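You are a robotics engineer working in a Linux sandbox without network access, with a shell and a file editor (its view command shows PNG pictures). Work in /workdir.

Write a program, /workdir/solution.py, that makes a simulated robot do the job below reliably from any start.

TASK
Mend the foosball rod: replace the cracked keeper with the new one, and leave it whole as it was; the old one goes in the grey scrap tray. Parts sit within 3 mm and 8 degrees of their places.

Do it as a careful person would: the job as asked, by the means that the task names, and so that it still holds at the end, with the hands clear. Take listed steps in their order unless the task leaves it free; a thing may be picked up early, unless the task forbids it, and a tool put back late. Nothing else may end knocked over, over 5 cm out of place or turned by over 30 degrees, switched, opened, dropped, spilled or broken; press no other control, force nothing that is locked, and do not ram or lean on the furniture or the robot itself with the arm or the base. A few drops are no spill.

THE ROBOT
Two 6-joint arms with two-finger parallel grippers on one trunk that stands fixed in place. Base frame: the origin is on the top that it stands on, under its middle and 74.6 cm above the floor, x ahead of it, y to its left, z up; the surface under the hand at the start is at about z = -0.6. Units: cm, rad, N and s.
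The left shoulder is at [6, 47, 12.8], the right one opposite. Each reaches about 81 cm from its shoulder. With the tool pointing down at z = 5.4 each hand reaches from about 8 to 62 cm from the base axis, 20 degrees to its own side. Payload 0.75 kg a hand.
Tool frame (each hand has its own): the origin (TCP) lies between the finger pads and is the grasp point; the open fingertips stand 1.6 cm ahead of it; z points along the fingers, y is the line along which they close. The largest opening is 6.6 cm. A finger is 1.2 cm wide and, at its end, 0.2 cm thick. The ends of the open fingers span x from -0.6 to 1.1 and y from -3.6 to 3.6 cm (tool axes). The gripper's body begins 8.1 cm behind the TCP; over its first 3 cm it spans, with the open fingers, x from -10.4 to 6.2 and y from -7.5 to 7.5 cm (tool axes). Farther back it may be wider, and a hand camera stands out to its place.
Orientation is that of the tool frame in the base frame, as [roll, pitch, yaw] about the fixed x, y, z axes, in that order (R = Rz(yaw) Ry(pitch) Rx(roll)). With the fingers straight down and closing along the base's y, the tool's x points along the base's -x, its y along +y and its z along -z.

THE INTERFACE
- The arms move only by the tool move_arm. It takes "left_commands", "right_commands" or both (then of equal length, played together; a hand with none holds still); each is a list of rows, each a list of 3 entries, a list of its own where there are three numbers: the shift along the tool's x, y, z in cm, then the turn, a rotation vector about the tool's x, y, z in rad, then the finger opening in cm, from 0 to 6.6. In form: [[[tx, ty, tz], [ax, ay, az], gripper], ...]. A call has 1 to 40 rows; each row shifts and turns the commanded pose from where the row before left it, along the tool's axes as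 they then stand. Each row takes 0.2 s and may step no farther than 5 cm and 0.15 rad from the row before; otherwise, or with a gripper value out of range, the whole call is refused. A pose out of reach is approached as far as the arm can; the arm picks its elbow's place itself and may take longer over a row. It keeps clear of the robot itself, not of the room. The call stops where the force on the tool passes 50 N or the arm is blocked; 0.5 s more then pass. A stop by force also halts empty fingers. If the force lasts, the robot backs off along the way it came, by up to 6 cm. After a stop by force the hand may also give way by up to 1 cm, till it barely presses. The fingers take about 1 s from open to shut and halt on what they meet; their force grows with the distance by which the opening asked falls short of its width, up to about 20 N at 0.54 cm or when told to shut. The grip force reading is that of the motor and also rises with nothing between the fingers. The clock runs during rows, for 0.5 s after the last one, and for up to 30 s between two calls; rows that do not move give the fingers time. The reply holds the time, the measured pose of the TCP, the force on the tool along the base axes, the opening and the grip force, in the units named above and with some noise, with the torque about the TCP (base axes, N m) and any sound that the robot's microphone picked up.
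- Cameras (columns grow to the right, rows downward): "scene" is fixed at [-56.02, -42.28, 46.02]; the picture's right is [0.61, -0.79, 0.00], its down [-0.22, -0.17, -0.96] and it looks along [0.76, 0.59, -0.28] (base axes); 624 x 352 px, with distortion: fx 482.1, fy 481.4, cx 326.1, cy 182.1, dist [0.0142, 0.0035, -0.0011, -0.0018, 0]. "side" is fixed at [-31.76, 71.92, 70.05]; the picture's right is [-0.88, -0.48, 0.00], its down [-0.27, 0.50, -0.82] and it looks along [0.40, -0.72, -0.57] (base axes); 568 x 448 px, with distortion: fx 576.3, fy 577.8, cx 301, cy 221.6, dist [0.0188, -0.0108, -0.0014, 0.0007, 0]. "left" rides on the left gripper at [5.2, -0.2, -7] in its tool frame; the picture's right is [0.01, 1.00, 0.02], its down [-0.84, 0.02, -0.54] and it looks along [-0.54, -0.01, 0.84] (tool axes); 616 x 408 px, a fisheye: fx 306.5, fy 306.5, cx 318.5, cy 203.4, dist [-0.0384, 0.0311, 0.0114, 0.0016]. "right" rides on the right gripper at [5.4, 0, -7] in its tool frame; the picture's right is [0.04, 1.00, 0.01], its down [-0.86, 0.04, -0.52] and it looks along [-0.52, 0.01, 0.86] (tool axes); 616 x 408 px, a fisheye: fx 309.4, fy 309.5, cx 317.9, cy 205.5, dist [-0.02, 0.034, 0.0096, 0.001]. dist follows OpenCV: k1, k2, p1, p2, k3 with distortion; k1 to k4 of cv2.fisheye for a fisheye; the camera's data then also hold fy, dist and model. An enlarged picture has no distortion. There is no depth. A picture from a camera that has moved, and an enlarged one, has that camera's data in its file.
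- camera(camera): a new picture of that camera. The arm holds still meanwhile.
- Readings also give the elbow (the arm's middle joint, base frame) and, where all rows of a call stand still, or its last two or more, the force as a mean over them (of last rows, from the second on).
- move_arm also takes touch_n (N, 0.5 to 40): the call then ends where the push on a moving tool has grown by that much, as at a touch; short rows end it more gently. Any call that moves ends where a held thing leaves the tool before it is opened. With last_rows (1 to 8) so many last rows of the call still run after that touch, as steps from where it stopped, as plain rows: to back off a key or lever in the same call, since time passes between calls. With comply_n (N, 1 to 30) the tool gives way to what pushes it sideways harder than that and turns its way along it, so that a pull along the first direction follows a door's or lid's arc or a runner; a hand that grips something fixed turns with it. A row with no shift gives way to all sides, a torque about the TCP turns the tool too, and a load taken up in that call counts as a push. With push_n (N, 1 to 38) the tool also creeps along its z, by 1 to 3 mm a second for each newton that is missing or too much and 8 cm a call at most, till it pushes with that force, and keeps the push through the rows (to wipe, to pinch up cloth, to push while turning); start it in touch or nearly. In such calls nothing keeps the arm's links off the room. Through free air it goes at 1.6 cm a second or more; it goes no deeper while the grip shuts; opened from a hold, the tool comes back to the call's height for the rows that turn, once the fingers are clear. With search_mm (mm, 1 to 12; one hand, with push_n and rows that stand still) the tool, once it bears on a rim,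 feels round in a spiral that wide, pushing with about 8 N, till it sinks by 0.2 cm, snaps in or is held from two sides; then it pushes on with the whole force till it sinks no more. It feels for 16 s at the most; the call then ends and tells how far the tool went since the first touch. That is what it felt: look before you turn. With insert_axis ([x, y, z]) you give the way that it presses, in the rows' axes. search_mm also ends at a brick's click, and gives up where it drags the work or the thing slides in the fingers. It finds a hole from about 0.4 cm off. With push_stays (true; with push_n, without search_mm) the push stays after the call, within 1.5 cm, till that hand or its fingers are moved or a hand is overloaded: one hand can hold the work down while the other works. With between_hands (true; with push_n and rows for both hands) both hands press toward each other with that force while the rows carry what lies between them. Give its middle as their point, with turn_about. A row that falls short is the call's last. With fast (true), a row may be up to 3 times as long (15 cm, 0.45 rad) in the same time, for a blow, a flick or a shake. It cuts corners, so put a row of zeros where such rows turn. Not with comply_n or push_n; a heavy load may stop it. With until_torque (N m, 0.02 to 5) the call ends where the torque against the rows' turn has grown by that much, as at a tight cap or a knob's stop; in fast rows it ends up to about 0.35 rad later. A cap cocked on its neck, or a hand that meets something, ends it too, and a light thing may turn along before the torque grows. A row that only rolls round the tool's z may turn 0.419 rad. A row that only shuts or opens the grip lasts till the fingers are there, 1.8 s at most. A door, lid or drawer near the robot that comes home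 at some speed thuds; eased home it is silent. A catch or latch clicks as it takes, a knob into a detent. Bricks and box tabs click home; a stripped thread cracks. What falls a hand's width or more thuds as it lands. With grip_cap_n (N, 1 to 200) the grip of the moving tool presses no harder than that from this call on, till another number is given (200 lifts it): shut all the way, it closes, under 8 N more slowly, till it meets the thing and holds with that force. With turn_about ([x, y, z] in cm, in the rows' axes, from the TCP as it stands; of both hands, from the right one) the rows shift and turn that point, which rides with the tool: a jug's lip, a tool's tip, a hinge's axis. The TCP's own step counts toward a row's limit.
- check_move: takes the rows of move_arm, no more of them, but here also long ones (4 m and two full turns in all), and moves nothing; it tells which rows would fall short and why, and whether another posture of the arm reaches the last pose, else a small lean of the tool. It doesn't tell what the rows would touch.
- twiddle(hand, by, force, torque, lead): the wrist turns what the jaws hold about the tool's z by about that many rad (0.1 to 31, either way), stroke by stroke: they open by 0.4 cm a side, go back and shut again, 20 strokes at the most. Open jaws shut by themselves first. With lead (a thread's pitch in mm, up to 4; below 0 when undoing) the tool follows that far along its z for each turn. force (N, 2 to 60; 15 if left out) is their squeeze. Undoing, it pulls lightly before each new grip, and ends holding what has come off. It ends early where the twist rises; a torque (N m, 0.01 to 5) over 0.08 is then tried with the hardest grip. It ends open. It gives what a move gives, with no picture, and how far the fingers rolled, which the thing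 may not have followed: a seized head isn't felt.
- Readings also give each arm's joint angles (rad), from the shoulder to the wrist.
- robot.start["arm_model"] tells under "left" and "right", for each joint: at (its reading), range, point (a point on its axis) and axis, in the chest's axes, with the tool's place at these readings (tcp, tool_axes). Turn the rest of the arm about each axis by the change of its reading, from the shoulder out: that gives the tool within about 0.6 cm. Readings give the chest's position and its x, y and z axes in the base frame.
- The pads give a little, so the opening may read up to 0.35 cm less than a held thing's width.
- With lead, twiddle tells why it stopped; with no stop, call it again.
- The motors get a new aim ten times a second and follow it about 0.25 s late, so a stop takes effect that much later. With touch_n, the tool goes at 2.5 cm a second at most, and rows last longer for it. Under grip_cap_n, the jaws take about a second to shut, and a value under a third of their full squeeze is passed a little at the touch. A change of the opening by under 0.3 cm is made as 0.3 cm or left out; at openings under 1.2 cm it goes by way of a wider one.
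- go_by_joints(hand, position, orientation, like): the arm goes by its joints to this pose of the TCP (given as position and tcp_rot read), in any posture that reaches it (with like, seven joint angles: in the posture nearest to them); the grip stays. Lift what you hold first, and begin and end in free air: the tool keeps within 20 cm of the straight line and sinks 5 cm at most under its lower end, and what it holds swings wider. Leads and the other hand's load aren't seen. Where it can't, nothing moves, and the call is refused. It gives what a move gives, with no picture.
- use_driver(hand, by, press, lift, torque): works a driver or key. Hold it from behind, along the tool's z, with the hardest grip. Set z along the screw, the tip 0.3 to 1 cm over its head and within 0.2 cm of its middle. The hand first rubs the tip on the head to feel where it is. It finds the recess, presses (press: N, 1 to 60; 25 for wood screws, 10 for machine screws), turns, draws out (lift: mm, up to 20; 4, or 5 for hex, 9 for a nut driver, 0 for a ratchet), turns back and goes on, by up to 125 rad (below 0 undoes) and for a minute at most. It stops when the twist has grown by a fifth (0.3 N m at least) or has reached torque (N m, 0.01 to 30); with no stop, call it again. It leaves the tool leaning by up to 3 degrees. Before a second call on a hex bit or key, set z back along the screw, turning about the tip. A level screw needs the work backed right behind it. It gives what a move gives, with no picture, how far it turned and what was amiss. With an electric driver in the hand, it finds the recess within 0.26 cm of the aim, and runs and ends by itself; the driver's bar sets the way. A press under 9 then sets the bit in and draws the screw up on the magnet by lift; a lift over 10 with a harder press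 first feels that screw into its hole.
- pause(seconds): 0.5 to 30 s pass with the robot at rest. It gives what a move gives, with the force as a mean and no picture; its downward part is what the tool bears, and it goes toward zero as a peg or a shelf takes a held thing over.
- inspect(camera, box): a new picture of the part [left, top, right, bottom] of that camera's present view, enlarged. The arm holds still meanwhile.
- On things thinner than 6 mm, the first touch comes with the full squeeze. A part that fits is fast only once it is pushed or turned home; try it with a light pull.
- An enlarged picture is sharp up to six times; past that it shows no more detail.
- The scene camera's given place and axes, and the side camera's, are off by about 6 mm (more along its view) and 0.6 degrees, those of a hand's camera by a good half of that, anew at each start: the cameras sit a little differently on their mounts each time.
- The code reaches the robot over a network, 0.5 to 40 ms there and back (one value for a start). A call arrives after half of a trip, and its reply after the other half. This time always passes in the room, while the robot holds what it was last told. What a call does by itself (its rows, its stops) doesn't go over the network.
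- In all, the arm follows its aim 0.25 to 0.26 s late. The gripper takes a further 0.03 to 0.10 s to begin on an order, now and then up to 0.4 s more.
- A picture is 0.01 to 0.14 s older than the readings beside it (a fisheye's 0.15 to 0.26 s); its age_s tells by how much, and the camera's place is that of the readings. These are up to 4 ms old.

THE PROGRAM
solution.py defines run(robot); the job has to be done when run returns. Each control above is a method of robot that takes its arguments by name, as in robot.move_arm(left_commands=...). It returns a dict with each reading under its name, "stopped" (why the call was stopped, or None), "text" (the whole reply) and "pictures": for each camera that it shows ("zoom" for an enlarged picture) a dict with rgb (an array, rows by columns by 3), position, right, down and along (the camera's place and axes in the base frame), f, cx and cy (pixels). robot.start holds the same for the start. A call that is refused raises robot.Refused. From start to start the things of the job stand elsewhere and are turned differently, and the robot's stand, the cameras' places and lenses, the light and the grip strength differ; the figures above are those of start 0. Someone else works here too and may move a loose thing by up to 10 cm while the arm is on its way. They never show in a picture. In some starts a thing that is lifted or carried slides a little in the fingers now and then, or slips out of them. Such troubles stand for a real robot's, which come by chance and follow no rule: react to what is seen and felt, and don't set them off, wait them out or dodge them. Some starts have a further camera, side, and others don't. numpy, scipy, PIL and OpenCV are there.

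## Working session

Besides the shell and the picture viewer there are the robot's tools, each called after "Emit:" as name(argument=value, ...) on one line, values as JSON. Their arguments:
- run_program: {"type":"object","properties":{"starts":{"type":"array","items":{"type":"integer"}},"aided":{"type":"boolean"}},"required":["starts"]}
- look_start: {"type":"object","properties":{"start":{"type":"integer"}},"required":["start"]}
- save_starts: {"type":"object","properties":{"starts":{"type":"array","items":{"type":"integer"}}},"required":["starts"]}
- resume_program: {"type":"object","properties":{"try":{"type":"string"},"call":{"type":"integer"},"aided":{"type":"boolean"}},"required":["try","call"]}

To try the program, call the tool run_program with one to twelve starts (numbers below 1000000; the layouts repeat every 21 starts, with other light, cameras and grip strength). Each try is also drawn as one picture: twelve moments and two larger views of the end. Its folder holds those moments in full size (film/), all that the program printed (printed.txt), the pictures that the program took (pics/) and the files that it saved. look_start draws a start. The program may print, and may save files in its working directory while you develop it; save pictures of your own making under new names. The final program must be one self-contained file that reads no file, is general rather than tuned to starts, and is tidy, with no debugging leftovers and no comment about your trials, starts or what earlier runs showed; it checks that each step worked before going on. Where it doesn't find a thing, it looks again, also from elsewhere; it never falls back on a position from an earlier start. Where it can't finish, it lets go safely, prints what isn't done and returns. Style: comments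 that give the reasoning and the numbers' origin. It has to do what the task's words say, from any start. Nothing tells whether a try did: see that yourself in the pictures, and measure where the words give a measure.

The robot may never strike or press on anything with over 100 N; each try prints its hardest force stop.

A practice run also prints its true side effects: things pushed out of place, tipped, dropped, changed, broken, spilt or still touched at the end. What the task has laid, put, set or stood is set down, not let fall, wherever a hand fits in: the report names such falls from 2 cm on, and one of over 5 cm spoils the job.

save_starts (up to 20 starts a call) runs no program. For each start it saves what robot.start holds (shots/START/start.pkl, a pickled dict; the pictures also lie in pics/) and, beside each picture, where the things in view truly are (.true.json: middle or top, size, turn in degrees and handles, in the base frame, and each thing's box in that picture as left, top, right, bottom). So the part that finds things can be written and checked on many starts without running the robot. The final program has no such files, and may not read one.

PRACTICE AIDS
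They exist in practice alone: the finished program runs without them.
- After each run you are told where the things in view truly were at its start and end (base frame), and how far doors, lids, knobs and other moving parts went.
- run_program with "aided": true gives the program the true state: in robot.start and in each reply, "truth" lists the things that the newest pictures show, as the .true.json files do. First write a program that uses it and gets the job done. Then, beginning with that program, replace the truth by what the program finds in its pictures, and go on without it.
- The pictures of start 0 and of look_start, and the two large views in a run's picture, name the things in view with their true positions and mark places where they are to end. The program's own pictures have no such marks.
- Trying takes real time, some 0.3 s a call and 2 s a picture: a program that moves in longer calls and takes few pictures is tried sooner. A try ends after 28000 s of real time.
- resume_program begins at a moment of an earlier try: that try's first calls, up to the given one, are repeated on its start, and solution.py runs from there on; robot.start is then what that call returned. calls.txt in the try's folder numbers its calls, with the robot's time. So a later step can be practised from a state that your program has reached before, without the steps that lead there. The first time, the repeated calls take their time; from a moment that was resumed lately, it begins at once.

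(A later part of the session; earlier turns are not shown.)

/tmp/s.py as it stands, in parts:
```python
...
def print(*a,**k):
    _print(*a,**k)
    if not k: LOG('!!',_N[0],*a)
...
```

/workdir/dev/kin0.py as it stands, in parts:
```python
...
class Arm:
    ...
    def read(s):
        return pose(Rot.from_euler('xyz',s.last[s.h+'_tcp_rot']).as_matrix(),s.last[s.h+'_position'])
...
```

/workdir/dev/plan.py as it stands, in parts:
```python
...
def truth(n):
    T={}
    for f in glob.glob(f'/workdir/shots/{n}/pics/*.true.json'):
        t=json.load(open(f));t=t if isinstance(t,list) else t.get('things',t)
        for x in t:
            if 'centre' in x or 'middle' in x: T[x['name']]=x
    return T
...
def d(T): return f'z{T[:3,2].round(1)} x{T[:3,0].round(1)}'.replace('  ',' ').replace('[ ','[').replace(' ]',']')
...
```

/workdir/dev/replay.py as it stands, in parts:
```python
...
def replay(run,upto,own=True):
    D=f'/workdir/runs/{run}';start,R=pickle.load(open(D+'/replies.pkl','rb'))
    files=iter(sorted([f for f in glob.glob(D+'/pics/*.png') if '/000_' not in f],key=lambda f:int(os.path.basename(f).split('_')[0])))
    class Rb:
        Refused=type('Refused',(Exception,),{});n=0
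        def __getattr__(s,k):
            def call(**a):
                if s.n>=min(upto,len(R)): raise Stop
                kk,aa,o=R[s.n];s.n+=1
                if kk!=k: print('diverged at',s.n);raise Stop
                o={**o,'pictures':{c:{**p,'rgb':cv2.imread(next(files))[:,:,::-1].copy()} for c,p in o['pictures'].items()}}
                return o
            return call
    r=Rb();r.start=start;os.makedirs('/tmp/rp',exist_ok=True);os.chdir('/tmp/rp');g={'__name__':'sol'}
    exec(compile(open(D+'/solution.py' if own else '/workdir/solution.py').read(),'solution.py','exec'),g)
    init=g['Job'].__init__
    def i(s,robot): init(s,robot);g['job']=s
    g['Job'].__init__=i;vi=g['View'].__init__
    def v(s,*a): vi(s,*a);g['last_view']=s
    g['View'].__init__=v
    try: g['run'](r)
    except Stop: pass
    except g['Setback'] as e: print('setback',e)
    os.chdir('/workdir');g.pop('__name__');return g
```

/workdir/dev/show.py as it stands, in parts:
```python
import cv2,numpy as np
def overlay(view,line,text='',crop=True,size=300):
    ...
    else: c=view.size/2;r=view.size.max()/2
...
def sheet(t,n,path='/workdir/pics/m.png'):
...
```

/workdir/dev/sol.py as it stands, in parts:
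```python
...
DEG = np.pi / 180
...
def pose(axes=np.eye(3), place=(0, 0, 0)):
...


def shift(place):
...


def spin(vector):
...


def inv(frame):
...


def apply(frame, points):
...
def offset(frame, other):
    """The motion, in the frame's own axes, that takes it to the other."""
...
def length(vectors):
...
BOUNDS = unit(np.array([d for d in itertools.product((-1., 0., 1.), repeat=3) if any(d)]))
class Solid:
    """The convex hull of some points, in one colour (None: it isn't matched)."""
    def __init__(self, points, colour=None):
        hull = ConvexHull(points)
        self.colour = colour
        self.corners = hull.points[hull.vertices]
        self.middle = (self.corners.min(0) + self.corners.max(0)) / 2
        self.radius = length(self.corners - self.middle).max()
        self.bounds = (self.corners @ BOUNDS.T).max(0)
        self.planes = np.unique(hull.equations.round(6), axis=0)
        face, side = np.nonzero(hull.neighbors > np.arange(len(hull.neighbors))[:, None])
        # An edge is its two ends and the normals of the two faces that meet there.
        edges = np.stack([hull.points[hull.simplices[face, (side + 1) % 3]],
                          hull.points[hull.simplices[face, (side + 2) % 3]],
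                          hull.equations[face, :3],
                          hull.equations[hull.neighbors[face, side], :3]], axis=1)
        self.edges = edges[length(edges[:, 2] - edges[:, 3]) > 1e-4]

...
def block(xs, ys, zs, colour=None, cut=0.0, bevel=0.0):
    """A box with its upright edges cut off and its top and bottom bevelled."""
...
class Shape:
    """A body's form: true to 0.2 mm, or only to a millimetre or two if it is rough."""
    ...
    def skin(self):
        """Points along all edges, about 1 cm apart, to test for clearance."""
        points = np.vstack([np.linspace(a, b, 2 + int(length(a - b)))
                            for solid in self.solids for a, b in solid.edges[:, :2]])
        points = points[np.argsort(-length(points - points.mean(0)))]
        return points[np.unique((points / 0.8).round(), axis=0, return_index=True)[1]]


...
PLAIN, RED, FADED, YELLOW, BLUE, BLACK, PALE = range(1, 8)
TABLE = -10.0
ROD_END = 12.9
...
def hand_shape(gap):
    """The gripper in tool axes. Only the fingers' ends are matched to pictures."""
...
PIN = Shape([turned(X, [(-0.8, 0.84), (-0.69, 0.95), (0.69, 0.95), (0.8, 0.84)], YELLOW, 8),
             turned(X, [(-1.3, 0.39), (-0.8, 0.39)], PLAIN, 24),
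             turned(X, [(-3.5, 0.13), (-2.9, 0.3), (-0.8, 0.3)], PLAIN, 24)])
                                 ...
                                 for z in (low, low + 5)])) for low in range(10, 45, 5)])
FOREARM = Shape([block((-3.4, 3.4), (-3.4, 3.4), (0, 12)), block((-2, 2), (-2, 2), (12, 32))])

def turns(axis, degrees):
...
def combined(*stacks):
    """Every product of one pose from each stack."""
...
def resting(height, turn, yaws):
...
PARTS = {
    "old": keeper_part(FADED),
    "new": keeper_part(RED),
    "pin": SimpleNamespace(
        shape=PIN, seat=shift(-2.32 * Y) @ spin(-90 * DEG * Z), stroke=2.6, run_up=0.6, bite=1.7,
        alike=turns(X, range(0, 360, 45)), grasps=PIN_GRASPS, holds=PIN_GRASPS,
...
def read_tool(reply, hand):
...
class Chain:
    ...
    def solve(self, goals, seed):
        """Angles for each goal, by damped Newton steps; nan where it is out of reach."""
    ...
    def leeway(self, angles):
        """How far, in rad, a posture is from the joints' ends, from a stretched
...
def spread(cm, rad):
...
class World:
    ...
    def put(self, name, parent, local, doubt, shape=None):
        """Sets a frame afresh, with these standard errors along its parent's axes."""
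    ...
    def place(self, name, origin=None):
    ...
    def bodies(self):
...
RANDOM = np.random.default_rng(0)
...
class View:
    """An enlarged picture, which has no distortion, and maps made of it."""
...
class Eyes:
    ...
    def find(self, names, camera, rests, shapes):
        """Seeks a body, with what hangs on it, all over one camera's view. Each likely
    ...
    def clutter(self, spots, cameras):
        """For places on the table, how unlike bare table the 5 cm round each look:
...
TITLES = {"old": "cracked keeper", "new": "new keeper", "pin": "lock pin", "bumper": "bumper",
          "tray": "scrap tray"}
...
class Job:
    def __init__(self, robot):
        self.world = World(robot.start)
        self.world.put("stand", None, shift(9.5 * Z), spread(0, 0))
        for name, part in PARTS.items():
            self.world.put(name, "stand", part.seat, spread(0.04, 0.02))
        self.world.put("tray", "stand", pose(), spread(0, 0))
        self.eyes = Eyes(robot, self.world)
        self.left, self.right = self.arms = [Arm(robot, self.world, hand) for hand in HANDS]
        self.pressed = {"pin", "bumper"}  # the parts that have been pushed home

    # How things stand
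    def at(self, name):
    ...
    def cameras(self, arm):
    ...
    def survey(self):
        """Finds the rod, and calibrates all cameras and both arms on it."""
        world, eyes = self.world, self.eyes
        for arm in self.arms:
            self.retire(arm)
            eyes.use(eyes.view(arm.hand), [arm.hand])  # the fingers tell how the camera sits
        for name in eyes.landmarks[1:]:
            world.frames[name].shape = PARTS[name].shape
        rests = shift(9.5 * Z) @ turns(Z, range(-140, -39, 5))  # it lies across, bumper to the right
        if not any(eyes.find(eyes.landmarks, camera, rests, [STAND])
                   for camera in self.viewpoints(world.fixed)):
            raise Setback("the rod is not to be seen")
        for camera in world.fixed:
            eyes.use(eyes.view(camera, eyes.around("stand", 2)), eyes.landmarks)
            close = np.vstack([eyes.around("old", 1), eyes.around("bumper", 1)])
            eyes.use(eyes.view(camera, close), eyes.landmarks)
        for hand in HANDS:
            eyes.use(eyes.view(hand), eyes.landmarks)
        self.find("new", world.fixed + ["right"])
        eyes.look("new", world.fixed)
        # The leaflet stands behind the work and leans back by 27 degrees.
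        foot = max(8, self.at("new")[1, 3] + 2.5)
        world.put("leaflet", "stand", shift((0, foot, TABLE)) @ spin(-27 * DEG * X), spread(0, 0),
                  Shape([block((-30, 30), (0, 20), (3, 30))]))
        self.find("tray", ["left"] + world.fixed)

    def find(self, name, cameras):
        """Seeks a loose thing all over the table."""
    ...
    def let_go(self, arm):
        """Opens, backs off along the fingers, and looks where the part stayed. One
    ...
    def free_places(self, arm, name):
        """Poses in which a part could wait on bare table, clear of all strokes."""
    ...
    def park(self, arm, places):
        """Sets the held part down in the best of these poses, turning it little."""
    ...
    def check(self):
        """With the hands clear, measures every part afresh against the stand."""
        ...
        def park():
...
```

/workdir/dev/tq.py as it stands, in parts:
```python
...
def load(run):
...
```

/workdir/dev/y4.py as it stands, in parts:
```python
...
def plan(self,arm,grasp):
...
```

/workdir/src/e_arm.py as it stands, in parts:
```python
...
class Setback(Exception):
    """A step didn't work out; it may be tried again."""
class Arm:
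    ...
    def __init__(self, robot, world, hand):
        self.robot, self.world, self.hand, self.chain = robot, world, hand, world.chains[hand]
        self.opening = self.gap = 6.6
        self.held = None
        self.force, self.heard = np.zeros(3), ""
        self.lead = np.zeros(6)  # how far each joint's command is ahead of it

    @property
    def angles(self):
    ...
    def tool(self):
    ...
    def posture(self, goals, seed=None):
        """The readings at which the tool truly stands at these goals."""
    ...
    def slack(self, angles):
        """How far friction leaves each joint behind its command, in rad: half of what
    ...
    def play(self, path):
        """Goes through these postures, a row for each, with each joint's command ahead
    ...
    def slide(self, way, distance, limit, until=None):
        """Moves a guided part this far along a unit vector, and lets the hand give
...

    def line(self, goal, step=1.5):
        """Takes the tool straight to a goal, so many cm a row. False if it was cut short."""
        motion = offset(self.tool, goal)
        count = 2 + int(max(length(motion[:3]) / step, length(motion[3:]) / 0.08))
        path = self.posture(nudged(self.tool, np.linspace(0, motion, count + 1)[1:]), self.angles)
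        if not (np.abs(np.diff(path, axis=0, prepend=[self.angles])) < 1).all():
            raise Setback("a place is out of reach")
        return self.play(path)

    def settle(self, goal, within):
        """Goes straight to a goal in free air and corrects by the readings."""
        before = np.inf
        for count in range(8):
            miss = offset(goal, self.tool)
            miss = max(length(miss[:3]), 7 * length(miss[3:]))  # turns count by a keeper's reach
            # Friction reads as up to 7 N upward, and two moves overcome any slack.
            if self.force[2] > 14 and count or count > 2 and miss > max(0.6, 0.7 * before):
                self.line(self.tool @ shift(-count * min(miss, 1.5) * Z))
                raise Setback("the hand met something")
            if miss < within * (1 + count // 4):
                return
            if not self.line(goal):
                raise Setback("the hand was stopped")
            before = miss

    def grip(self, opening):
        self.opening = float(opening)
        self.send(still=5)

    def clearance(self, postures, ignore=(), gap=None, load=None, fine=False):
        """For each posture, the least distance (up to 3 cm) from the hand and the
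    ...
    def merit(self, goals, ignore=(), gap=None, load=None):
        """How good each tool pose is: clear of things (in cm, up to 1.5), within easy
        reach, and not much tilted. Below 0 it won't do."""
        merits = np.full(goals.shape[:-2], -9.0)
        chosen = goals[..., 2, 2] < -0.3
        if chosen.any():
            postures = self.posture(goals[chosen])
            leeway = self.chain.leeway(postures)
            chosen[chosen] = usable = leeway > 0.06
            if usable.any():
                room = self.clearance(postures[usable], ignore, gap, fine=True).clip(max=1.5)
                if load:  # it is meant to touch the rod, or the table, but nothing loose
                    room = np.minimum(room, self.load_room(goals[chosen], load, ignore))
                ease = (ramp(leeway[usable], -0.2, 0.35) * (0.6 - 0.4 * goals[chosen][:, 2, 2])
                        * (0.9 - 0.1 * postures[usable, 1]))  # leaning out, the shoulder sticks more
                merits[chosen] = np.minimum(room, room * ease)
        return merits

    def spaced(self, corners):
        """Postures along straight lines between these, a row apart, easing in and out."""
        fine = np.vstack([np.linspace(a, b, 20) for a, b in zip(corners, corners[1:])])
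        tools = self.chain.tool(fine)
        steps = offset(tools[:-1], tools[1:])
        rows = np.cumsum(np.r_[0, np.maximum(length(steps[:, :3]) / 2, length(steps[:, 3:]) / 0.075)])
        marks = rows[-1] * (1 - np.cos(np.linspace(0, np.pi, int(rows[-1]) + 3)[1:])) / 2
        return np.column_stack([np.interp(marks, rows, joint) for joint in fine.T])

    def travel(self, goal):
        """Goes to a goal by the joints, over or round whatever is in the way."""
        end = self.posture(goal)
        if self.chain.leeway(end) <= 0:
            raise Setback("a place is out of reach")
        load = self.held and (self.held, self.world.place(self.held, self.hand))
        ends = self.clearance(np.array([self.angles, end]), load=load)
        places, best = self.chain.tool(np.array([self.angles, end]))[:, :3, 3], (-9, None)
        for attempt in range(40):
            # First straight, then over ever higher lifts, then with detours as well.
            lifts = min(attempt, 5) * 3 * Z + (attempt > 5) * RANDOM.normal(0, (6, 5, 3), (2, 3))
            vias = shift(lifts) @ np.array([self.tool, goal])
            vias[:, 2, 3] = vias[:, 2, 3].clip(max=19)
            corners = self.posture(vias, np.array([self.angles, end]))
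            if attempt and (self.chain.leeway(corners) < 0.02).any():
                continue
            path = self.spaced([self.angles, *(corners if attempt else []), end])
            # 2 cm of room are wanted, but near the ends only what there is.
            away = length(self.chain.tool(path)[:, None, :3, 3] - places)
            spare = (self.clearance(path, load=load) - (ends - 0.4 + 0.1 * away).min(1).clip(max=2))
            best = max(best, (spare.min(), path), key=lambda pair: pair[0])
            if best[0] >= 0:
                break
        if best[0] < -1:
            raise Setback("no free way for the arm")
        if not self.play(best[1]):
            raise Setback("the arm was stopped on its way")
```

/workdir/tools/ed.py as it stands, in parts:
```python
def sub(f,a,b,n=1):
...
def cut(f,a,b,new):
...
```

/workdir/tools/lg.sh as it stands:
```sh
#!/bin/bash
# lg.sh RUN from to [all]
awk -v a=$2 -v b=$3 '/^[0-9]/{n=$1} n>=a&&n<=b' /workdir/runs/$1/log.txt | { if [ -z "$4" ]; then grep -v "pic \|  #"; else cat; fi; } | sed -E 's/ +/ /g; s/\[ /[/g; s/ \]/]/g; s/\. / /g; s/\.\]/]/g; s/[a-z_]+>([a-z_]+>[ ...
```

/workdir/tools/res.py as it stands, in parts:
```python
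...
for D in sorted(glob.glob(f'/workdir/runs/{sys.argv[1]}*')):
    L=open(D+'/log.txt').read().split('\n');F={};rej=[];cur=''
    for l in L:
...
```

```bash
cd /workdir && W=330 tools/lg.sh 018_start122 207 216; python3 tools/pics.py 018_start118 400 298 299 303
```

```text
 => let_go old [-16.88 -15.37 -7.79 16.26 88.66 -16.59]
213 t240 r fetch>retire>travel 36 p [-14.39 -14.13 -1.91] F [-7 -2 -5] g 4.25 0.1 right hand out of reach, approached as far as the arm can: row 1 (row 1: the arm would meet the robot's body; short by 1.0 cm and 0.017 rad)
!! 213 Setback: the arm was stopped on its way.
214 t242 r recover>relax 7 p [-14.38 -14.13 -1.91] F [-8 -2 -3] g 4.25 0.1
215 t243 r recover 9 p [-14.38 -14.13 -1.91] F [-7 -2 -3] g 4.25 0.0 right hand out of reach, approached as far as the arm can: row 1 (row 1: the arm would meet the robot's body; short by 1.6 cm and 0.0 rad)
216 t244 r retire>travel 36 p [-14.33 -14.1 -1.91] F [-5 -2 -4] g 4.25 0.0 right hand out of reach, approached as far as the arm can: row 1 (row 1: the arm would meet the robot's body; short by 0.4 cm and 0.0 rad)
!! 216 Setback: the arm was stopped on its way.
```

View /workdir/runs/018_start118/film.png

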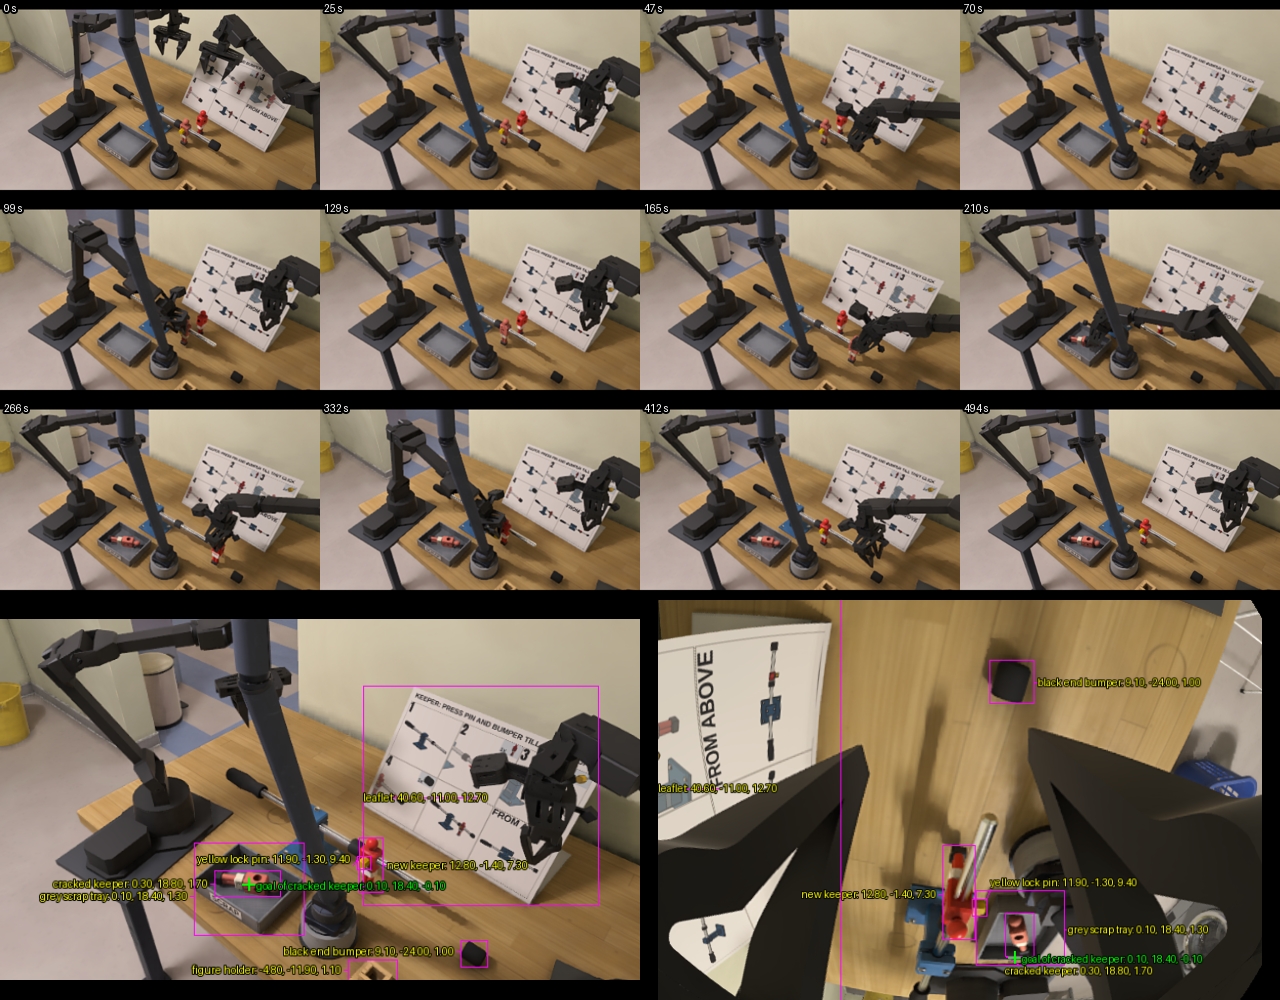

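```bash
cd /workdir && export OMP_NUM_THREADS=1 && cat > dev/z7.py <<'E'
from plan import *
s,R=pickle.load(open('/workdir/runs/018_start118/replies.pkl','rb'))
T=read_tool(R[303][2],'right');S=shift((12.8,-1.5,9.4))@spin(-99*DEG*Z)
print('rod end top in tool',apply(inv(T)@S,[(12.9,0,0.8),(9,0,0.8),(7,0,.8)]))
for n in range(21):
    t={}
    for m in (n,n+21,n+42,n+63): t.update(truth(m))
    if 'leaflet' in t and 'cracked keeper' in t:
        k=t['cracked keeper'];S=shift(np.array(k['centre'])+2.08*Z)@spin(k['yaw']*DEG*Z);l=t['leaflet'];tr=t.get('grey scrap tray',{})
        print(n,l['size'],apply(inv(S),l['centre'])[0].round(),round(l['yaw']-k['yaw']),'rod',k['centre'][:2],k['yaw'],'tray',tr.get('centre',[0,0])[:2],tr.get('yaw'),'new',apply(inv(S),t['new keeper']['centre'])[0,:2].round())
E
cd dev && python3 z7.py
```

```text
rod end top in tool [[ -6.38   1.14  -8.75]
 [-10.02   0.74 -10.09]
 [-11.88   0.54 -10.78]]
0 [42.0, 19.3, 26.5] [-3. 30.  3.] 5 rod [14.6, -2.8] -103.0 tray [3.7, 17.8] -105.0 new [5. 9.]
2 [42.0, 19.3, 26.5] [-8. 21.  3.] -19 rod [19.4, 0.1] -92.0 tray [5.2, 18.3] -89.0 new [20. -6.]
3 [42.0, 19.3, 26.5] [ 6. 24.  3.] 7 rod [14.6, 0.0] -100.0 tray [0.8, 19.6] -96.0 new [13.  5.]
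4 [42.0, 19.3, 26.5] [-11.  20.   3.] -1 rod [20.6, -1.1] -94.0 tray [9.0, 17.2] -95.0 new [6. 4.]
5 [42.0, 19.3, 26.5] [-3. 27.  3.] -13 rod [12.0, -2.1] -102.0 tray [1.9, 18.6] -121.0 new [12. 10.]
6 [42.0, 19.3, 26.5] [-8. 27.  3.] 4 rod [18.0, -1.4] -92.0 tray [2.9, 17.1] -103.0 new [9. 9.]
7 [42.0, 19.3, 26.5] [ 1. 24.  3.] 12 rod [15.8, 0.2] -94.0 tray [2.0, 19.5] -90.0 new [21. -9.]
8 [42.0, 19.3, 26.5] [ 3. 22.  3.] 16 rod [10.9, -1.1] -104.0 tray [-0.4, 20.3] -94.0 new [21. -6.]
9 [42.0, 19.3, 26.5] [ 4. 24.  3.] 18 rod [18.4, -2.0] -98.0 tray [3.4, 17.1] -99.0 new [-0. -9.]
10 [42.0, 19.3, 26.5] [-5. 18.  3.] -7 rod [12.9, -5.5] -97.0 tray [0, 0] None new [19.  1.]
12 [42.0, 19.3, 26.5] [ 2. 28.  3.] -7 rod [9.4, -2.4] -104.0 tray [0.2, 17.8] -97.0 new [17.  7.]
13 [42.0, 19.3, 26.5] [ 5. 29.  3.] -4 rod [12.8, -1.5] -99.0 tray [0.1, 18.4] -95.0 new [ 1. 10.]
14 [42.0, 19.3, 26.5] [-8. 26.  3.] 9 rod [17.5, -1.6] -94.0 tray [2.4, 18.6] -105.0 new [12.  6.]
15 [42.0, 19.3, 26.5] [-11.  30.   3.] 6 rod [19.0, -1.5] -94.0 tray [4.9, 17.3] -93.0 new [10.  8.]
16 [42.0, 19.3, 26.5] [ 2. 26.  3.] -1 rod [13.3, -3.3] -97.0 tray [1.1, 16.7] -95.0 new [20. -6.]
17 [42.0, 19.3, 26.5] [-7. 27.  3.] 3 rod [10.8, -0.8] -100.0 tray [0, 0] None new [-3.  9.]
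18 [42.0, 19.3, 26.5] [-7. 26.  3.] -8 rod [19.7, -0.4] -89.0 tray [3.7, 17.4] -99.0 new [0. 7.]
19 [42.0, 19.3, 26.5] [-12.  25.   3.] 20 rod [16.5, -5.9] -100.0 tray [4.0, 14.8] -98.0 new [15. -5.]
```

```bash
cd /workdir && grep -l "def inspect" dev/*.py; cat dev/show.py; ls shots | wc -l; python3 - <<'E'
import cv2,glob,numpy as np,sys
sys.path.insert(0,'dev')
from show import sheet
t=[]
for n in range(21):
    f=glob.glob(f'shots/{n}/pics/*scene.png')
    if f:
        im=cv2.resize(cv2.imread(f[0]),(248,140),interpolation=cv2.INTER_AREA);cv2.putText(im,str(n),(2,12),0,.45,(0,255,255),1);t.append(im)
sheet(t[:20],5)
E
```

```text
import cv2,numpy as np
def overlay(view,line,text='',crop=True,size=300):
    im=view.rgb[:,:,::-1].astype(np.uint8).copy();px=line.pixels if line is not None else np.zeros((0,2))
    if crop and len(px): lo=px.min(0);hi=px.max(0);c=(lo+hi)/2;r=(hi-lo).max()*.6+10
    else: c=view.size/2;r=view.size.max()/2
    k=size/2/r;M=np.array([[k,0,size/2-k*c[0]],[0,k,size/2-k*c[1]]]);im=cv2.warpAffine(im,M,(size,size))
    for u,o in zip(px*k+M[:,2],line.outer if line is not None else []):
        a=np.round(u).astype(int)
        if (a>=0).all() and (a<size).all(): im[a[1],a[0]]=(0,255,0) if o else (255,255,0)
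    cv2.putText(im,text,(2,12),0,.42,(0,0,0),3);cv2.putText(im,text,(2,12),0,.42,(0,255,255),1);return im
def sheet(t,n,path='/workdir/pics/m.png'):
    t=list(t)
    while len(t)%n: t.append(t[0]*0)
    cv2.imwrite(path,np.vstack([np.hstack(t[i:i+n]) for i in range(0,len(t),n)]))
40
```

View /workdir/pics/m.png

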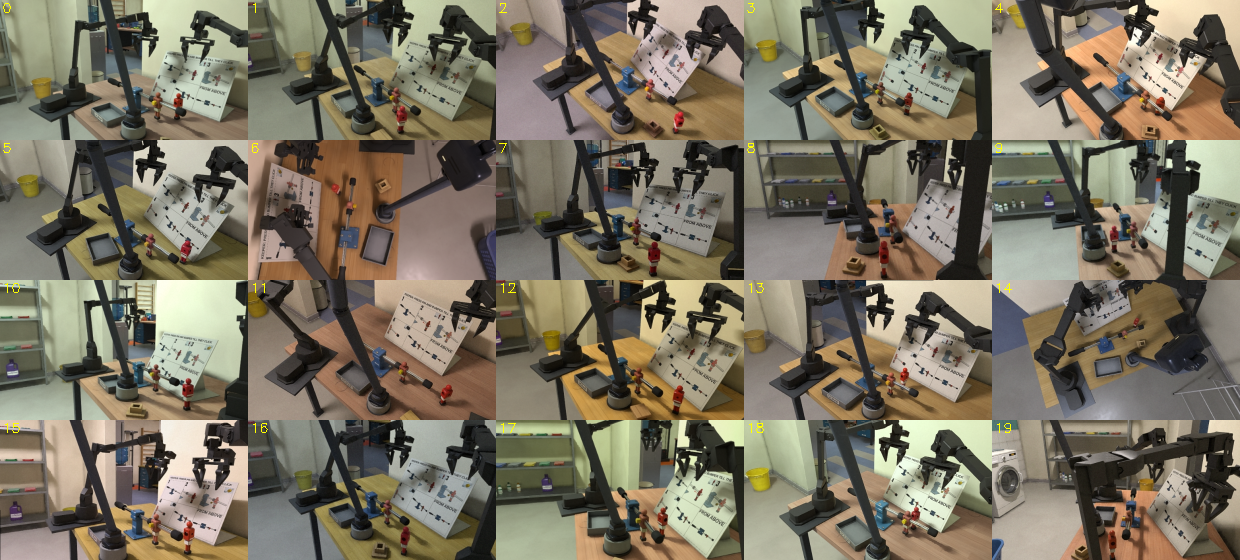

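```bash
cd /workdir && export OMP_NUM_THREADS=1 && cat > dev/z8.py <<'E'
import sys,numpy as np,cv2,pickle,glob,os,time
from replay import replay
from show import *
import plan
tiles=[]
for run in sys.argv[2:]:
    D=f'/workdir/runs/{run}';L=[l.split() for l in open(D+'/log.txt') if l[0].isdigit()];n=max(int(l[0]) for l in L if 'survey' in l[3])
    g=replay(run,n);globals().update({k:v for k,v in g.items() if not k.startswith('_') and k not in('run','print')});w=job.world
    s,R=pickle.load(open(D+'/replies.pkl','rb'));files=sorted([f for f in glob.glob(D+'/pics/*.png') if '/000_' not in f],key=lambda f:int(os.path.basename(f).split('_')[0]));V={}
    for (k,a,o),f in zip([r for r in R[:n] if r[0]=='inspect'],files):
        if a['camera'] not in V: V[a['camera']]=View(a['camera'],{**o['pictures']['zoom'],'rgb':cv2.imread(f)[:,:,::-1].copy()})
    job.eyes.view=lambda c,p=None:V[c]
    LEAF=Shape([Solid(apply(spin(-27*DEG*X),block((-21,21),(0,0.2),(0,29.7)).corners),PALE)],rough=True)
    t={};m=int(run.split('start')[1])%21
    for mm in (m,m+21,m+42,m+63):
        if 'leaflet' not in t: t.update(plan.truth(mm))
    o=[]
    for c in w.fixed:
        t0=time.time();ok=job.eyes.find(['leaflet'],c,resting(0,pose(),range(-30,31,3)),[LEAF])
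        if ok and 'leaflet' in t:
            l=t['leaflet'];d=offset(w.place('leaflet'),shift(l['centre'])@spin(l['yaw']*DEG*Z));o.append(f'{c} {d[:3].round(1)} {d[5]/DEG:.0f}')
        else: o.append(f'{c} {ok}')
    print(run,*o,f'{time.time()-t0:.0f}s',flush=True)
E
cd dev && (python3 z8.py a $(ls ../runs | grep -E '^016|^015_start(9|12)') > /tmp/a 2>&1 & python3 z8.py b $(ls ../runs | grep ^018) > /tmp/b 2>&1; wait; cat /tmp/a /tmp/b)
```

```text
015_start12 scene [ 0.5  8.8 13.4] 0 side [14.8  9.6 13.3] -1 1s
015_start9 scene [ 0.2  9.5 13.1] 0 side False 1s
016_start1 scene True side False 1s
016_start11 scene True side False 1s
016_start19 scene [ 1.2  8.3 13.7] 2 side [-14.8   9.1  13.5] 1 1s
016_start3 scene [ 0.6  7.8 13.7] -2 side False 1s
016_start5 scene [ 0.8  8.8 13.5] 2 side [14.2  9.6 13.6] 0 1s
016_start8 scene False side [ 1.4  8.8 13.6] 2 1s
018_start105 scene [ 1.2  8.3 13.3] 2 side False 1s
018_start107 scene [-0.6  8.5 13.3] 0 side False 1s
018_start111 scene [ 0.4  7.5 13.4] -0 side False 1s
018_start112 scene [ 0.   8.8 13.1] 0 side [-0.1  9.  13.4] 1 1s
018_start115 scene [ 1.1  7.9 13.4] 1 side False 1s
018_start118 scene [ 1.   7.3 13.4] 0 side False 1s
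018_start119 scene [-0.2  8.1 13.4] -0 side False 1s
018_start121 scene False side [ 0.1  8.7 13.5] -0 1s
018_start122 scene [-0.4  7.6 13.2] 0 side [-15.    8.3  13.4] 0 1s
018_start123 scene [ 0.5  8.7 14.1] -0 side [14.6  9.  13.7] 0 1s
```

```bash
cd /workdir && export OMP_NUM_THREADS=1 && grep -c "def roomier" src/e_arm.py; cat > /tmp/e.py <<'E'
import sys;sys.path.insert(0,'/workdir/tools')
from ed import *
A='src/e_arm.py';G='src/g_job.py';M='src/a_geom.py';B='src/b_things.py'
sub(M,'''        self.corners = hull.points[hull.vertices]
''','''        self.corners, self.facets = hull.points[hull.vertices], hull.points[hull.simplices]
''')
cut(M,'        """Points along all edges',None,'''        """Points to test for clearance: 0.8 cm apart on the edges, and on the faces
        still so close that the rod, 1.6 cm thick, can't pass between them."""
        def thinned(points, cell):
            points = points[np.argsort(-length(points - points.mean(0)))]
            return points[np.unique((points / cell).round(), axis=0, return_index=True)[1]]
        shares = np.array([(a, b, 12 - a - b) for a in range(1, 11) for b in range(1, 12 - a)]) / 12
        edges = np.vstack([np.linspace(a, b, 2 + int(length(a - b)))
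                           for solid in self.solids for a, b in solid.edges[:, :2]])
        faces = np.vstack([(shares @ solid.facets).reshape(-1, 3) for solid in self.solids])
        edges, faces = thinned(edges, 0.8), thinned(faces, 1.3)
        return np.vstack([edges, faces[length(faces[:, None] - edges).min(1) > 0.8]])
''')
sub(B,'''FOREARM = ''','''# The leaflet is an A3 sheet that leans back; its origin is the middle of its foot.
LEAN = spin(-27 * DEG * X)
LEAFLET = Shape([Solid(apply(LEAN, block((-21, 21), (0, 0.2), (0, 29.7)).corners), PALE)],
                rough=True)
FOREARM = ''')
cut(G,'        # The leaflet stands behind','        self.find("tray", [','''        # The leaflet stands behind the work. All beyond its nearest corner is kept free,
        # or all that the work doesn't need if it isn't recognised.
        foot = max(8, self.at("new")[1, 3] + 2.5)
        if eyes.find(["leaflet"], "scene", resting(0, pose(), range(-30, 31, 3)), [LEAFLET]):
            foot = max(foot, apply(self.at("leaflet"), LEAFLET.corners)[:, 1].min() - 2)
        world.put("leaflet", "stand", shift((0, foot, TABLE)) @ LEAN, spread(0, 0),
                  Shape([block((-30, 30), (0, 20), (3, 30))]))
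''')
sub(G,'''        self.world.put("tray", "stand", pose(), spread(0, 0))
''','''        for name in "tray", "leaflet":
            self.world.put(name, "stand", pose(), spread(0, 0))
''')
sub(G,'''        self.pressed = {"pin", "bumper"}  # the parts that have been pushed home
''','''        self.pressed = {"pin", "bumper"}  # the parts that have been pushed home
''')
# arm
sub(A,'''        self.lead = np.zeros(6)  # how far each joint's command is ahead of it
''','''        self.lead = np.zeros(6)  # how far each joint's command is ahead of it
        self.barred = []  # poses in which the hand met something
''')
sub(A,'def line(self, goal, step=1.5):','def line(self, goal, step=1.0):')
cut(A,'            # Friction reads as up to 7 N upward','    def grip(','''            # Friction reads as up to 7 N upward, and two moves overcome any slack.
            if self.force[2] > 14 and count or count > 2 and miss > max(2 * within, 0.6, 0.7 * before):
                break
            if miss < within * (1 + count // 4) or count == 7:
                return
            if not self.line(goal):
                break
            before = miss
        self.barred.append(goal)
        self.line(self.tool @ shift(-2 * Z))
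        raise Setback("the hand met something")

''')
sub(A,'''                merits[chosen] = np.minimum(room, room * ease)
''','''                for barred in self.barred:
                    miss = offset(barred, goals[chosen])
                    ease *= np.where(length(miss[:, :3]) + 10 * length(miss[:, 3:]) < 4, 0.2, 1)
                merits[chosen] = np.minimum(room, room * ease)
''')
cut(A,'        steps = offset(tools[:-1], tools[1:])','        marks = rows[-1]','''        steps = offset(tools[:-1], tools[1:])
        # Down among the things it goes slower, since a stop by force comes 0.25 s late.
        pace = np.interp(tools[1:, 2, 3], (14, 22), (1.2, 2))
        rows = np.maximum(length(steps[:, :3]) / pace, length(steps[:, 3:]) / 0.075)
        rows = np.cumsum(np.r_[0, rows])
''')
cut(A,'    def travel(self, goal)',None,'''    def way_out(self, angles, load):
        """From a tight place, the posture 3 cm on in the direction with the most room."""
        if self.clearance(angles[None], load=load)[0] > 1.5:
            return angles
        steps = shift(3 * BOUNDS[BOUNDS[:, 2] >= 0])
        options = self.chain.solve(steps @ self.chain.tool(angles), angles)
        options = np.vstack([angles, options[self.chain.leeway(options) > 0.02]])
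        room = sum(self.clearance(angles + share * (options - angles), load=load) / share
                   for share in (0.2, 0.5, 1))
        return options[room.argmax()]

    def travel(self, goal):
        """Goes to a goal by the joints, over or round whatever is in the way."""
        ends = np.array([self.angles, self.posture(goal)])
        if self.chain.leeway(ends[1]) <= 0:
            raise Setback("a place is out of reach")
        load = self.held and (self.held, self.world.place(self.held, self.hand))
        room, places = self.clearance(ends, load=load), self.chain.tool(ends)[:, :3, 3]
        gates, best = np.array([self.way_out(angles, load) for angles in ends]), (-9, None)
        for attempt in range(60):
            # First straight, then over ever higher lifts, then with detours as well.
            lifts = min(attempt, 5) * 3 * Z + (attempt > 5) * RANDOM.normal(0, (6, 6, 4), (2, 3))
            vias = shift(lifts) @ self.chain.tool(gates)
            vias[:, 2, 3] = vias[:, 2, 3].clip(max=28)  # higher, the wrist can't point down
            corners = self.chain.solve(vias, gates) if attempt else gates
            if attempt and (self.chain.leeway(corners) < 0.02).any():
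                continue
            path = self.spaced([ends[0], gates[0], *corners, gates[1], ends[1]])
            # 2 cm of room are wanted, but near the ends only what there is.
            away = length(self.chain.tool(path)[:, None, :3, 3] - places)
            spare = self.clearance(path, load=load) - (room - 0.3 + 0.1 * away).min(1).clip(max=2)
            best = max(best, (spare.min(), path), key=lambda pair: pair[0])
            if best[0] >= 0:
                break
        if best[0] < -1:
            raise Setback("no free way for the arm")
        if not self.play(best[1]):
            # The robot stops the arm near its post; it then gives way straight from that.
            self.line(shift(3 * self.world.place("stand")[0, :3]) @ self.tool)
            raise Setback("the arm was stopped on its way")
''')
E
python3 - <<'E'
s=open('/tmp/e.py').read()
s=s.replace('''            # The robot stops the arm near its post; it then gives way straight from that.
            self.line(shift(3 * self.world.place("stand")[0, :3]) @ self.tool)
''','')
s+='''
cut(G,'    def free_places(','    def park(self',\'\'\'    def free_places(self, arm, name):
        """Poses in which a part could wait on bare table, clear of all strokes."""
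        # What the left hand is to fetch should wait nearer to its side.
        wish = (2, 0) if name in ("old", "pin") else (19, 0)
        spots = np.mgrid[-35:28:1.5, -15:18:1.5, TABLE:TABLE + 1].reshape(3, -1).T
        spots = spots[spots[:, 0] < 9] if arm is self.left else spots[spots[:, 0] > -6]
        # Clear of the rod, of the hand that slides a keeper to 4 cm beyond its end, of the
        # hand that comes for the pin, and of the table's edge.
        off_rod = length(spots[:, :2] - spots[:, :1].clip(max=ROD_END + 4) * (1, 0))
        spots = spots[(off_rod > (7 if name in ("old", "new") else 5))
                      & ((np.abs(spots[:, 0]) > 9) | (spots[:, 1] > 0))
                      & (apply(self.world.place("stand"), spots)[:, 0] > -1)]
        for other in set(self.world.bodies()) & {"post", "tray", *PARTS} - {name}:
            apart = length(spots[:, :2] - self.at(other)[:2, 3])
            spots = spots[apart > (8 if other in PARTS else 12)]
        rests = PARTS[name].rests[0]
        hands = shift(spots * (1, 1, 0) + rests[0, :3, 3] + Z)[:, None] @ turns(Z, (0, 90, 180, 270))
        merits = arm.merit(hands @ spin(np.pi * X), [name], 4).clip(0, 0.6).mean(1)
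        spots, merits = spots[merits > 0.05], merits[merits > 0.05]
        if not len(spots):
            raise Setback(f"there is no place to put the {TITLES[name]} down")
        cost = self.eyes.clutter(spots, self.cameras(arm))
        cost = cost.clip(1.5 * cost.min()) + 0.01 * length(spots[:, :2] - wish) - 0.3 * merits
        chosen = []
        for spot in spots[np.argsort(cost)][np.sort(cost) < cost.min() + 0.25]:
            if all(length(spot - other) > 2.5 for other in chosen):
                chosen.append(spot)
        return combined(shift(np.array(chosen[:6]) * (1, 1, 0)), rests)

    def set_down(self, arm, height):
        """Lowers the hand till what it holds is borne, which should be with the tool at
        this height, and only then lets go. Friction alone reads as up to 7 N."""
        arm.slide(-Z, arm.tool[2, 3] - height + 1, 9)
        if arm.tool[2, 3] > height + 1.5:
            arm.barred.append(arm.tool)
            raise Setback(f"the {TITLES[arm.held]} doesn't get down to its place")
        self.let_go(arm)

\'\'\')
sub(G,\'\'\'        arm.settle(goal @ self.world.place(arm.hand, name), 0.2)
        self.set_down(arm)
\'\'\',\'\'\'        tool = goal @ self.world.place(arm.hand, name)
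        arm.settle(tool, 0.2)
        self.set_down(arm, tool[2, 3] - 0.4)
\'\'\')
cut(G,'        reached = length(tools','    def check(self)',\'\'\'        reached = length(tools[:, :3, 3] - arm.tool[:3, 3]).argmin() if stopped else -1
        self.world.frames[name].local = inv(tools[reached]) @ arc[reached]
        self.set_down(arm, tools[-1, 2, 3])

\'\'\')
sub(G,'        arm.play(arm.posture(tools, arm.angles))','        stopped = not arm.play(arm.posture(tools, arm.angles))')
sub(G,\'\'\'            self.attempt(self.set_down, arm, arm.tool[2, 3] - TABLE)
\'\'\',\'\'\'            self.attempt(arm.slide, -Z, arm.tool[2, 3] - TABLE, 9)
            self.attempt(self.let_go, arm)
\'\'\')
'''
open('/tmp/e.py','w').write(s)
E
python3 /tmp/e.py && python3 tools/build.py hook && cd dev && python3 -c "
from sol import *
print(len(hand_shape(4).skin),len(PARTS['old'].shape.skin),len(PIN.skin))" && python3 z6.py 3 10 12 13 17
```

```text
0
679 180 28
3 pin1.22 bump1.27 old0.22 lay0.26 rise59 lee0.19 | lee0.42 table0.5 3s
10 pin0.26 bump0.01 old-0.22 lay0.10 rise24 lee0.27 | lee0.32 table0.2 4s
12 pin0.26 bump1.35 old0.44 lay0.44 rise34 lee0.46 | lee0.39 table0.9 8s
13 pin0.50 bump1.35 old0.43 lay0.43 rise54 lee0.18 | lee0.40 tray1.2 4s
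17 pin0.51 bump1.35 old0.45 lay0.45 rise34 lee0.43 | lee0.37 stand1.0 5s
```

Emit:
run_program(starts=[118,122,129,130,138,134,127,137,146,141])

```text
start 118: the program ran to its end; ended at 441 s after 371 calls; force stops 0; side effects: none; picture: runs/019_start118/film.png
truly, at the start (base frame, cm): new keeper middle [22.0, -4.3, 6.0], turned -19.0 degrees; yellow lock pin middle [11.8, -1.3, 9.4], turned -99.0 degrees; black end bumper middle [10.9, -13.9, 9.4], turned 81.0 degrees; cracked keeper middle [12.8, -1.5, 7.3], turned -99.0 degrees; grey scrap tray top [0.1, 18.4, -0.1], turned -95.0 degrees; leaflet middle [40.6, -11.0, 12.7], turned -103.0 degrees; grey scrap tray middle [0.1, 18.4, 1.3], turned -95.0 degrees; figure holder middle [-4.8, -11.9, 1.1], turned -101.0 degrees
truly, at the end (base frame, cm): new keeper middle [12.7, -1.4, 7.3], turned -99.0 degrees; yellow lock pin middle [11.9, -1.3, 9.5], turned -99.0 degrees; black end bumper middle [10.9, -13.9, 9.4], turned 171.0 degrees; cracked keeper middle [0.2, 18.9, 1.7], turned 109.0 degrees; grey scrap tray top [0.1, 18.4, -0.1], turned -95.0 degrees; leaflet middle [40.6, -11.0, 12.7], turned -103.0 degrees; figure holder middle [-4.8, -11.9, 1.1], turned -101.0 degrees; grey scrap tray middle [0.1, 18.4, 1.3], turned -95.0 degrees
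The rod is mended.

start 122: the program ran to its end; ended at 455 s after 383 calls; force stops 0; side effects: none; picture: runs/019_start122/film.png
truly, at the start (base frame, cm): new keeper middle [20.3, 0.2, 5.7], turned 94.0 degrees; yellow lock pin middle [9.8, -0.6, 9.1], turned -100.0 degrees; black end bumper middle [8.6, -13.1, 9.1], turned 80.0 degrees; cracked keeper middle [10.8, -0.8, 7.0], turned -100.0 degrees; grey scrap tray top [-0.4, 20.0, -0.5], turned -105.0 degrees; leaflet middle [38.3, 1.4, 12.4], turned -97.0 degrees; figure holder middle [-4.6, -13.1, 0.8], turned -49.0 degrees
truly, at the end (base frame, cm): new keeper middle [10.8, -0.7, 7.0], turned 81.0 degrees; yellow lock pin middle [9.8, -0.6, 9.1], turned -100.0 degrees; black end bumper middle [8.6, -13.1, 9.1], turned -10.0 degrees; cracked keeper middle [-0.9, 20.6, 1.3], turned 70.0 degrees; grey scrap tray top [-0.4, 20.2, -0.5], turned -105.0 degrees; figure holder middle [-4.6, -13.1, 0.8], turned -49.0 degrees; grey scrap tray middle [-0.4, 20.2, 0.9], turned -105.0 degrees; leaflet middle [38.3, 1.4, 12.4], turned -97.0 degrees
The rod is mended.

start 129: the program ran to its end; ended at 497 s after 403 calls; force stops 0; side effects: none; picture: runs/019_start129/film.png
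truly, at the start (base frame, cm): new keeper middle [17.3, -14.1, 6.5], turned 101.0 degrees; yellow lock pin middle [13.6, 0.1, 9.9], turned -100.0 degrees; black end bumper middle [12.4, -12.4, 9.9], turned 80.0 degrees; cracked keeper middle [14.6, 0.0, 7.8], turned -100.0 degrees; grey scrap tray top [0.8, 19.6, 0.4], turned -96.0 degrees; leaflet middle [37.3, -10.0, 13.2], turned -93.0 degrees; figure holder middle [-1.7, -10.6, 1.6], turned -108.0 degrees; grey scrap tray middle [0.8, 19.6, 1.8], turned -96.0 degrees
truly, at the end (base frame, cm): new keeper middle [14.6, 0.0, 7.8], turned 80.0 degrees; yellow lock pin middle [13.6, 0.1, 9.9], turned -99.0 degrees; black end bumper middle [12.4, -12.4, 9.9], turned -10.0 degrees; cracked keeper middle [0.9, 19.8, 2.2], turned 109.0 degrees; grey scrap tray top [0.8, 19.6, 0.4], turned -96.0 degrees; leaflet middle [37.3, -10.0, 13.2], turned -93.0 degrees; figure holder middle [-1.7, -10.6, 1.6], turned -108.0 degrees; grey scrap tray middle [0.8, 19.6, 1.8], turned -96.0 degrees
The rod is mended.

start 130: the program ran to its end; ended at 509 s after 424 calls; force stops 0; side effects: none; picture: runs/019_start130/film.png
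truly, at the start (base frame, cm): new keeper middle [23.7, -7.5, 5.9], turned -54.0 degrees; yellow lock pin middle [19.6, -1.0, 9.4], turned -94.0 degrees; black end bumper middle [19.7, -13.6, 9.4], turned 86.0 degrees; cracked keeper middle [20.6, -1.1, 7.3], turned -94.0 degrees; grey scrap tray top [9.0, 17.2, -0.2], turned -95.0 degrees; leaflet middle [41.2, 8.8, 12.6], turned -95.0 degrees; figure holder middle [13.2, -11.0, 1.1], turned -53.0 degrees; grey scrap tray middle [9.0, 17.2, 1.2], turned -95.0 degrees
truly, at the end (base frame, cm): new keeper middle [20.6, -1.2, 7.3], turned -96.0 degrees; yellow lock pin middle [19.7, -1.0, 9.4], turned -94.0 degrees; black end bumper middle [19.7, -13.6, 9.4], turned 176.0 degrees; cracked keeper middle [8.8, 17.1, 1.6], turned 88.0 degrees; grey scrap tray top [9.0, 18.1, -0.2], turned -95.0 degrees; figure holder middle [13.2, -11.0, 1.1], turned -53.0 degrees; grey scrap tray middle [9.0, 18.1, 1.2], turned -95.0 degrees; leaflet middle [41.2, 8.8, 12.6], turned -95.0 degrees
The rod is mended.

start 138: the program ran to its end; ended at 523 s after 427 calls; force stops 0; side effects: none; picture: runs/019_start138/film.png
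truly, at the start (base frame, cm): new keeper middle [11.9, -20.7, 5.7], turned -77.0 degrees; yellow lock pin middle [8.4, -2.2, 9.2], turned -104.0 degrees; black end bumper middle [6.2, -14.6, 9.2], turned 76.0 degrees; cracked keeper middle [9.4, -2.4, 7.1], turned -104.0 degrees; grey scrap tray top [0.2, 17.8, -0.4], turned -97.0 degrees; leaflet middle [36.4, -11.6, 12.5], turned -111.0 degrees; figure holder middle [-0.3, -12.1, 0.9], turned 64.0 degrees; grey scrap tray middle [0.2, 17.8, 1.1], turned -97.0 degrees
truly, at the end (base frame, cm): new keeper middle [9.4, -2.4, 7.1], turned -104.0 degrees; yellow lock pin middle [8.4, -2.2, 9.2], turned -105.0 degrees; black end bumper middle [6.2, -14.6, 9.2], turned 166.0 degrees; cracked keeper middle [0.1, 17.9, 1.4], turned 83.0 degrees; grey scrap tray top [0.2, 17.8, -0.4], turned -97.0 degrees; leaflet middle [36.4, -11.6, 12.5], turned -111.0 degrees; figure holder middle [-0.3, -12.1, 0.9], turned 64.0 degrees; grey scrap tray middle [0.2, 17.8, 1.1], turned -97.0 degrees
Setback: the lock pin didn't come off.
Setback: no free way for the arm.
The rod is mended.

start 134: the program ran to its end; ended at 107 s after 132 calls; force stops 0; side effects: none; picture: runs/019_start134/film.png
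truly, at the start (base frame, cm): new keeper middle [-0.3, -19.8, 6.2], turned 76.0 degrees; yellow lock pin middle [10.0, -0.9, 9.6], turned -104.0 degrees; black end bumper middle [7.8, -13.3, 9.6], turned 76.0 degrees; cracked keeper middle [10.9, -1.1, 7.5], turned -104.0 degrees; grey scrap tray top [-0.4, 20.3, 0.0], turned -94.0 degrees; leaflet middle [32.0, -9.0, 12.9], turned -88.0 degrees; grey scrap tray middle [-0.4, 20.3, 1.5], turned -94.0 degrees
truly, at the end (base frame, cm): new keeper middle [-0.3, -19.8, 6.2], turned 76.0 degrees; yellow lock pin middle [10.0, -0.9, 9.6], turned -104.0 degrees; black end bumper middle [6.6, -27.1, 1.2], turned 165.0 degrees; cracked keeper middle [10.9, -1.1, 7.5], turned -104.0 degrees; grey scrap tray top [-0.4, 20.3, 0.0], turned -94.0 degrees; leaflet middle [32.0, -9.0, 12.9], turned -88.0 degrees; grey scrap tray middle [-0.4, 20.3, 1.5], turned -94.0 degrees; figure holder middle [-8.8, -12.1, 1.3], turned -126.0 degrees
Setback: there is no room to take the lock pin.
Setback: there is no room to take the lock pin.
Setback: there is no room to take the lock pin.
Setback: there is no room to take the lock pin.
Setback: there is no room to take the lock pin.
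Setback: there is no room to take the lock pin.
Setback: there is no room to take the lock pin.
Not done: the cracked keeper isn't in the scrap tray; the new keeper isn't home on the rod; the bumper isn't home on the rod.

start 127: the program ran to its end; ended at 500 s after 422 calls; force stops 0; side effects: none; picture: runs/019_start127/film.png
truly, at the start (base frame, cm): 
truly, at the end (base frame, cm): 
Setback: the cracked keeper doesn't get down to its place.
The rod is mended.

start 137: the program ran to its end; ended at 430 s after 373 calls; force stops 0; side effects: none; picture: runs/019_start137/film.png
truly, at the start (base frame, cm): 
truly, at the end (base frame, cm): 
The rod is mended.

start 146: the program ran to its end; ended at 464 s after 393 calls; force stops 0; side effects: none; picture: runs/019_start146/film.png
truly, at the start (base frame, cm): 
truly, at the end (base frame, cm): 
Setback: the bumper doesn't show where it was.
The rod is mended.

start 141: the program ran to its end; ended at 462 s after 368 calls; force stops 0; side effects: none; picture: runs/019_start141/film.png
truly, at the start (base frame, cm): new keeper middle [26.6, -12.2, 5.8], turned 6.0 degrees; yellow lock pin middle [18.0, -1.4, 9.3], turned -94.0 degrees; black end bumper middle [18.2, -14.0, 9.3], turned 86.0 degrees; cracked keeper middle [19.0, -1.5, 7.2], turned -94.0 degrees; grey scrap tray top [4.9, 17.3, -0.4], turned -93.0 degrees; leaflet middle [50.1, 7.6, 12.5], turned -88.0 degrees; figure holder middle [6.1, -18.2, 1.0], turned -109.0 degrees; grey scrap tray middle [4.9, 17.3, 0.9], turned -93.0 degrees
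truly, at the end (base frame, cm): new keeper middle [19.0, -1.5, 7.2], turned 86.0 degrees; yellow lock pin middle [18.1, -1.4, 9.3], turned -94.0 degrees; black end bumper middle [18.2, -14.0, 9.3], turned -4.0 degrees; cracked keeper middle [5.1, 17.4, 1.4], turned 88.0 degrees; grey scrap tray top [4.9, 17.3, -0.4], turned -93.0 degrees; figure holder middle [6.1, -18.2, 1.0], turned -109.0 degrees; grey scrap tray middle [4.9, 17.3, 0.9], turned -93.0 degrees; leaflet middle [50.1, 7.6, 12.5], turned -88.0 degrees
The rod is mended.
```

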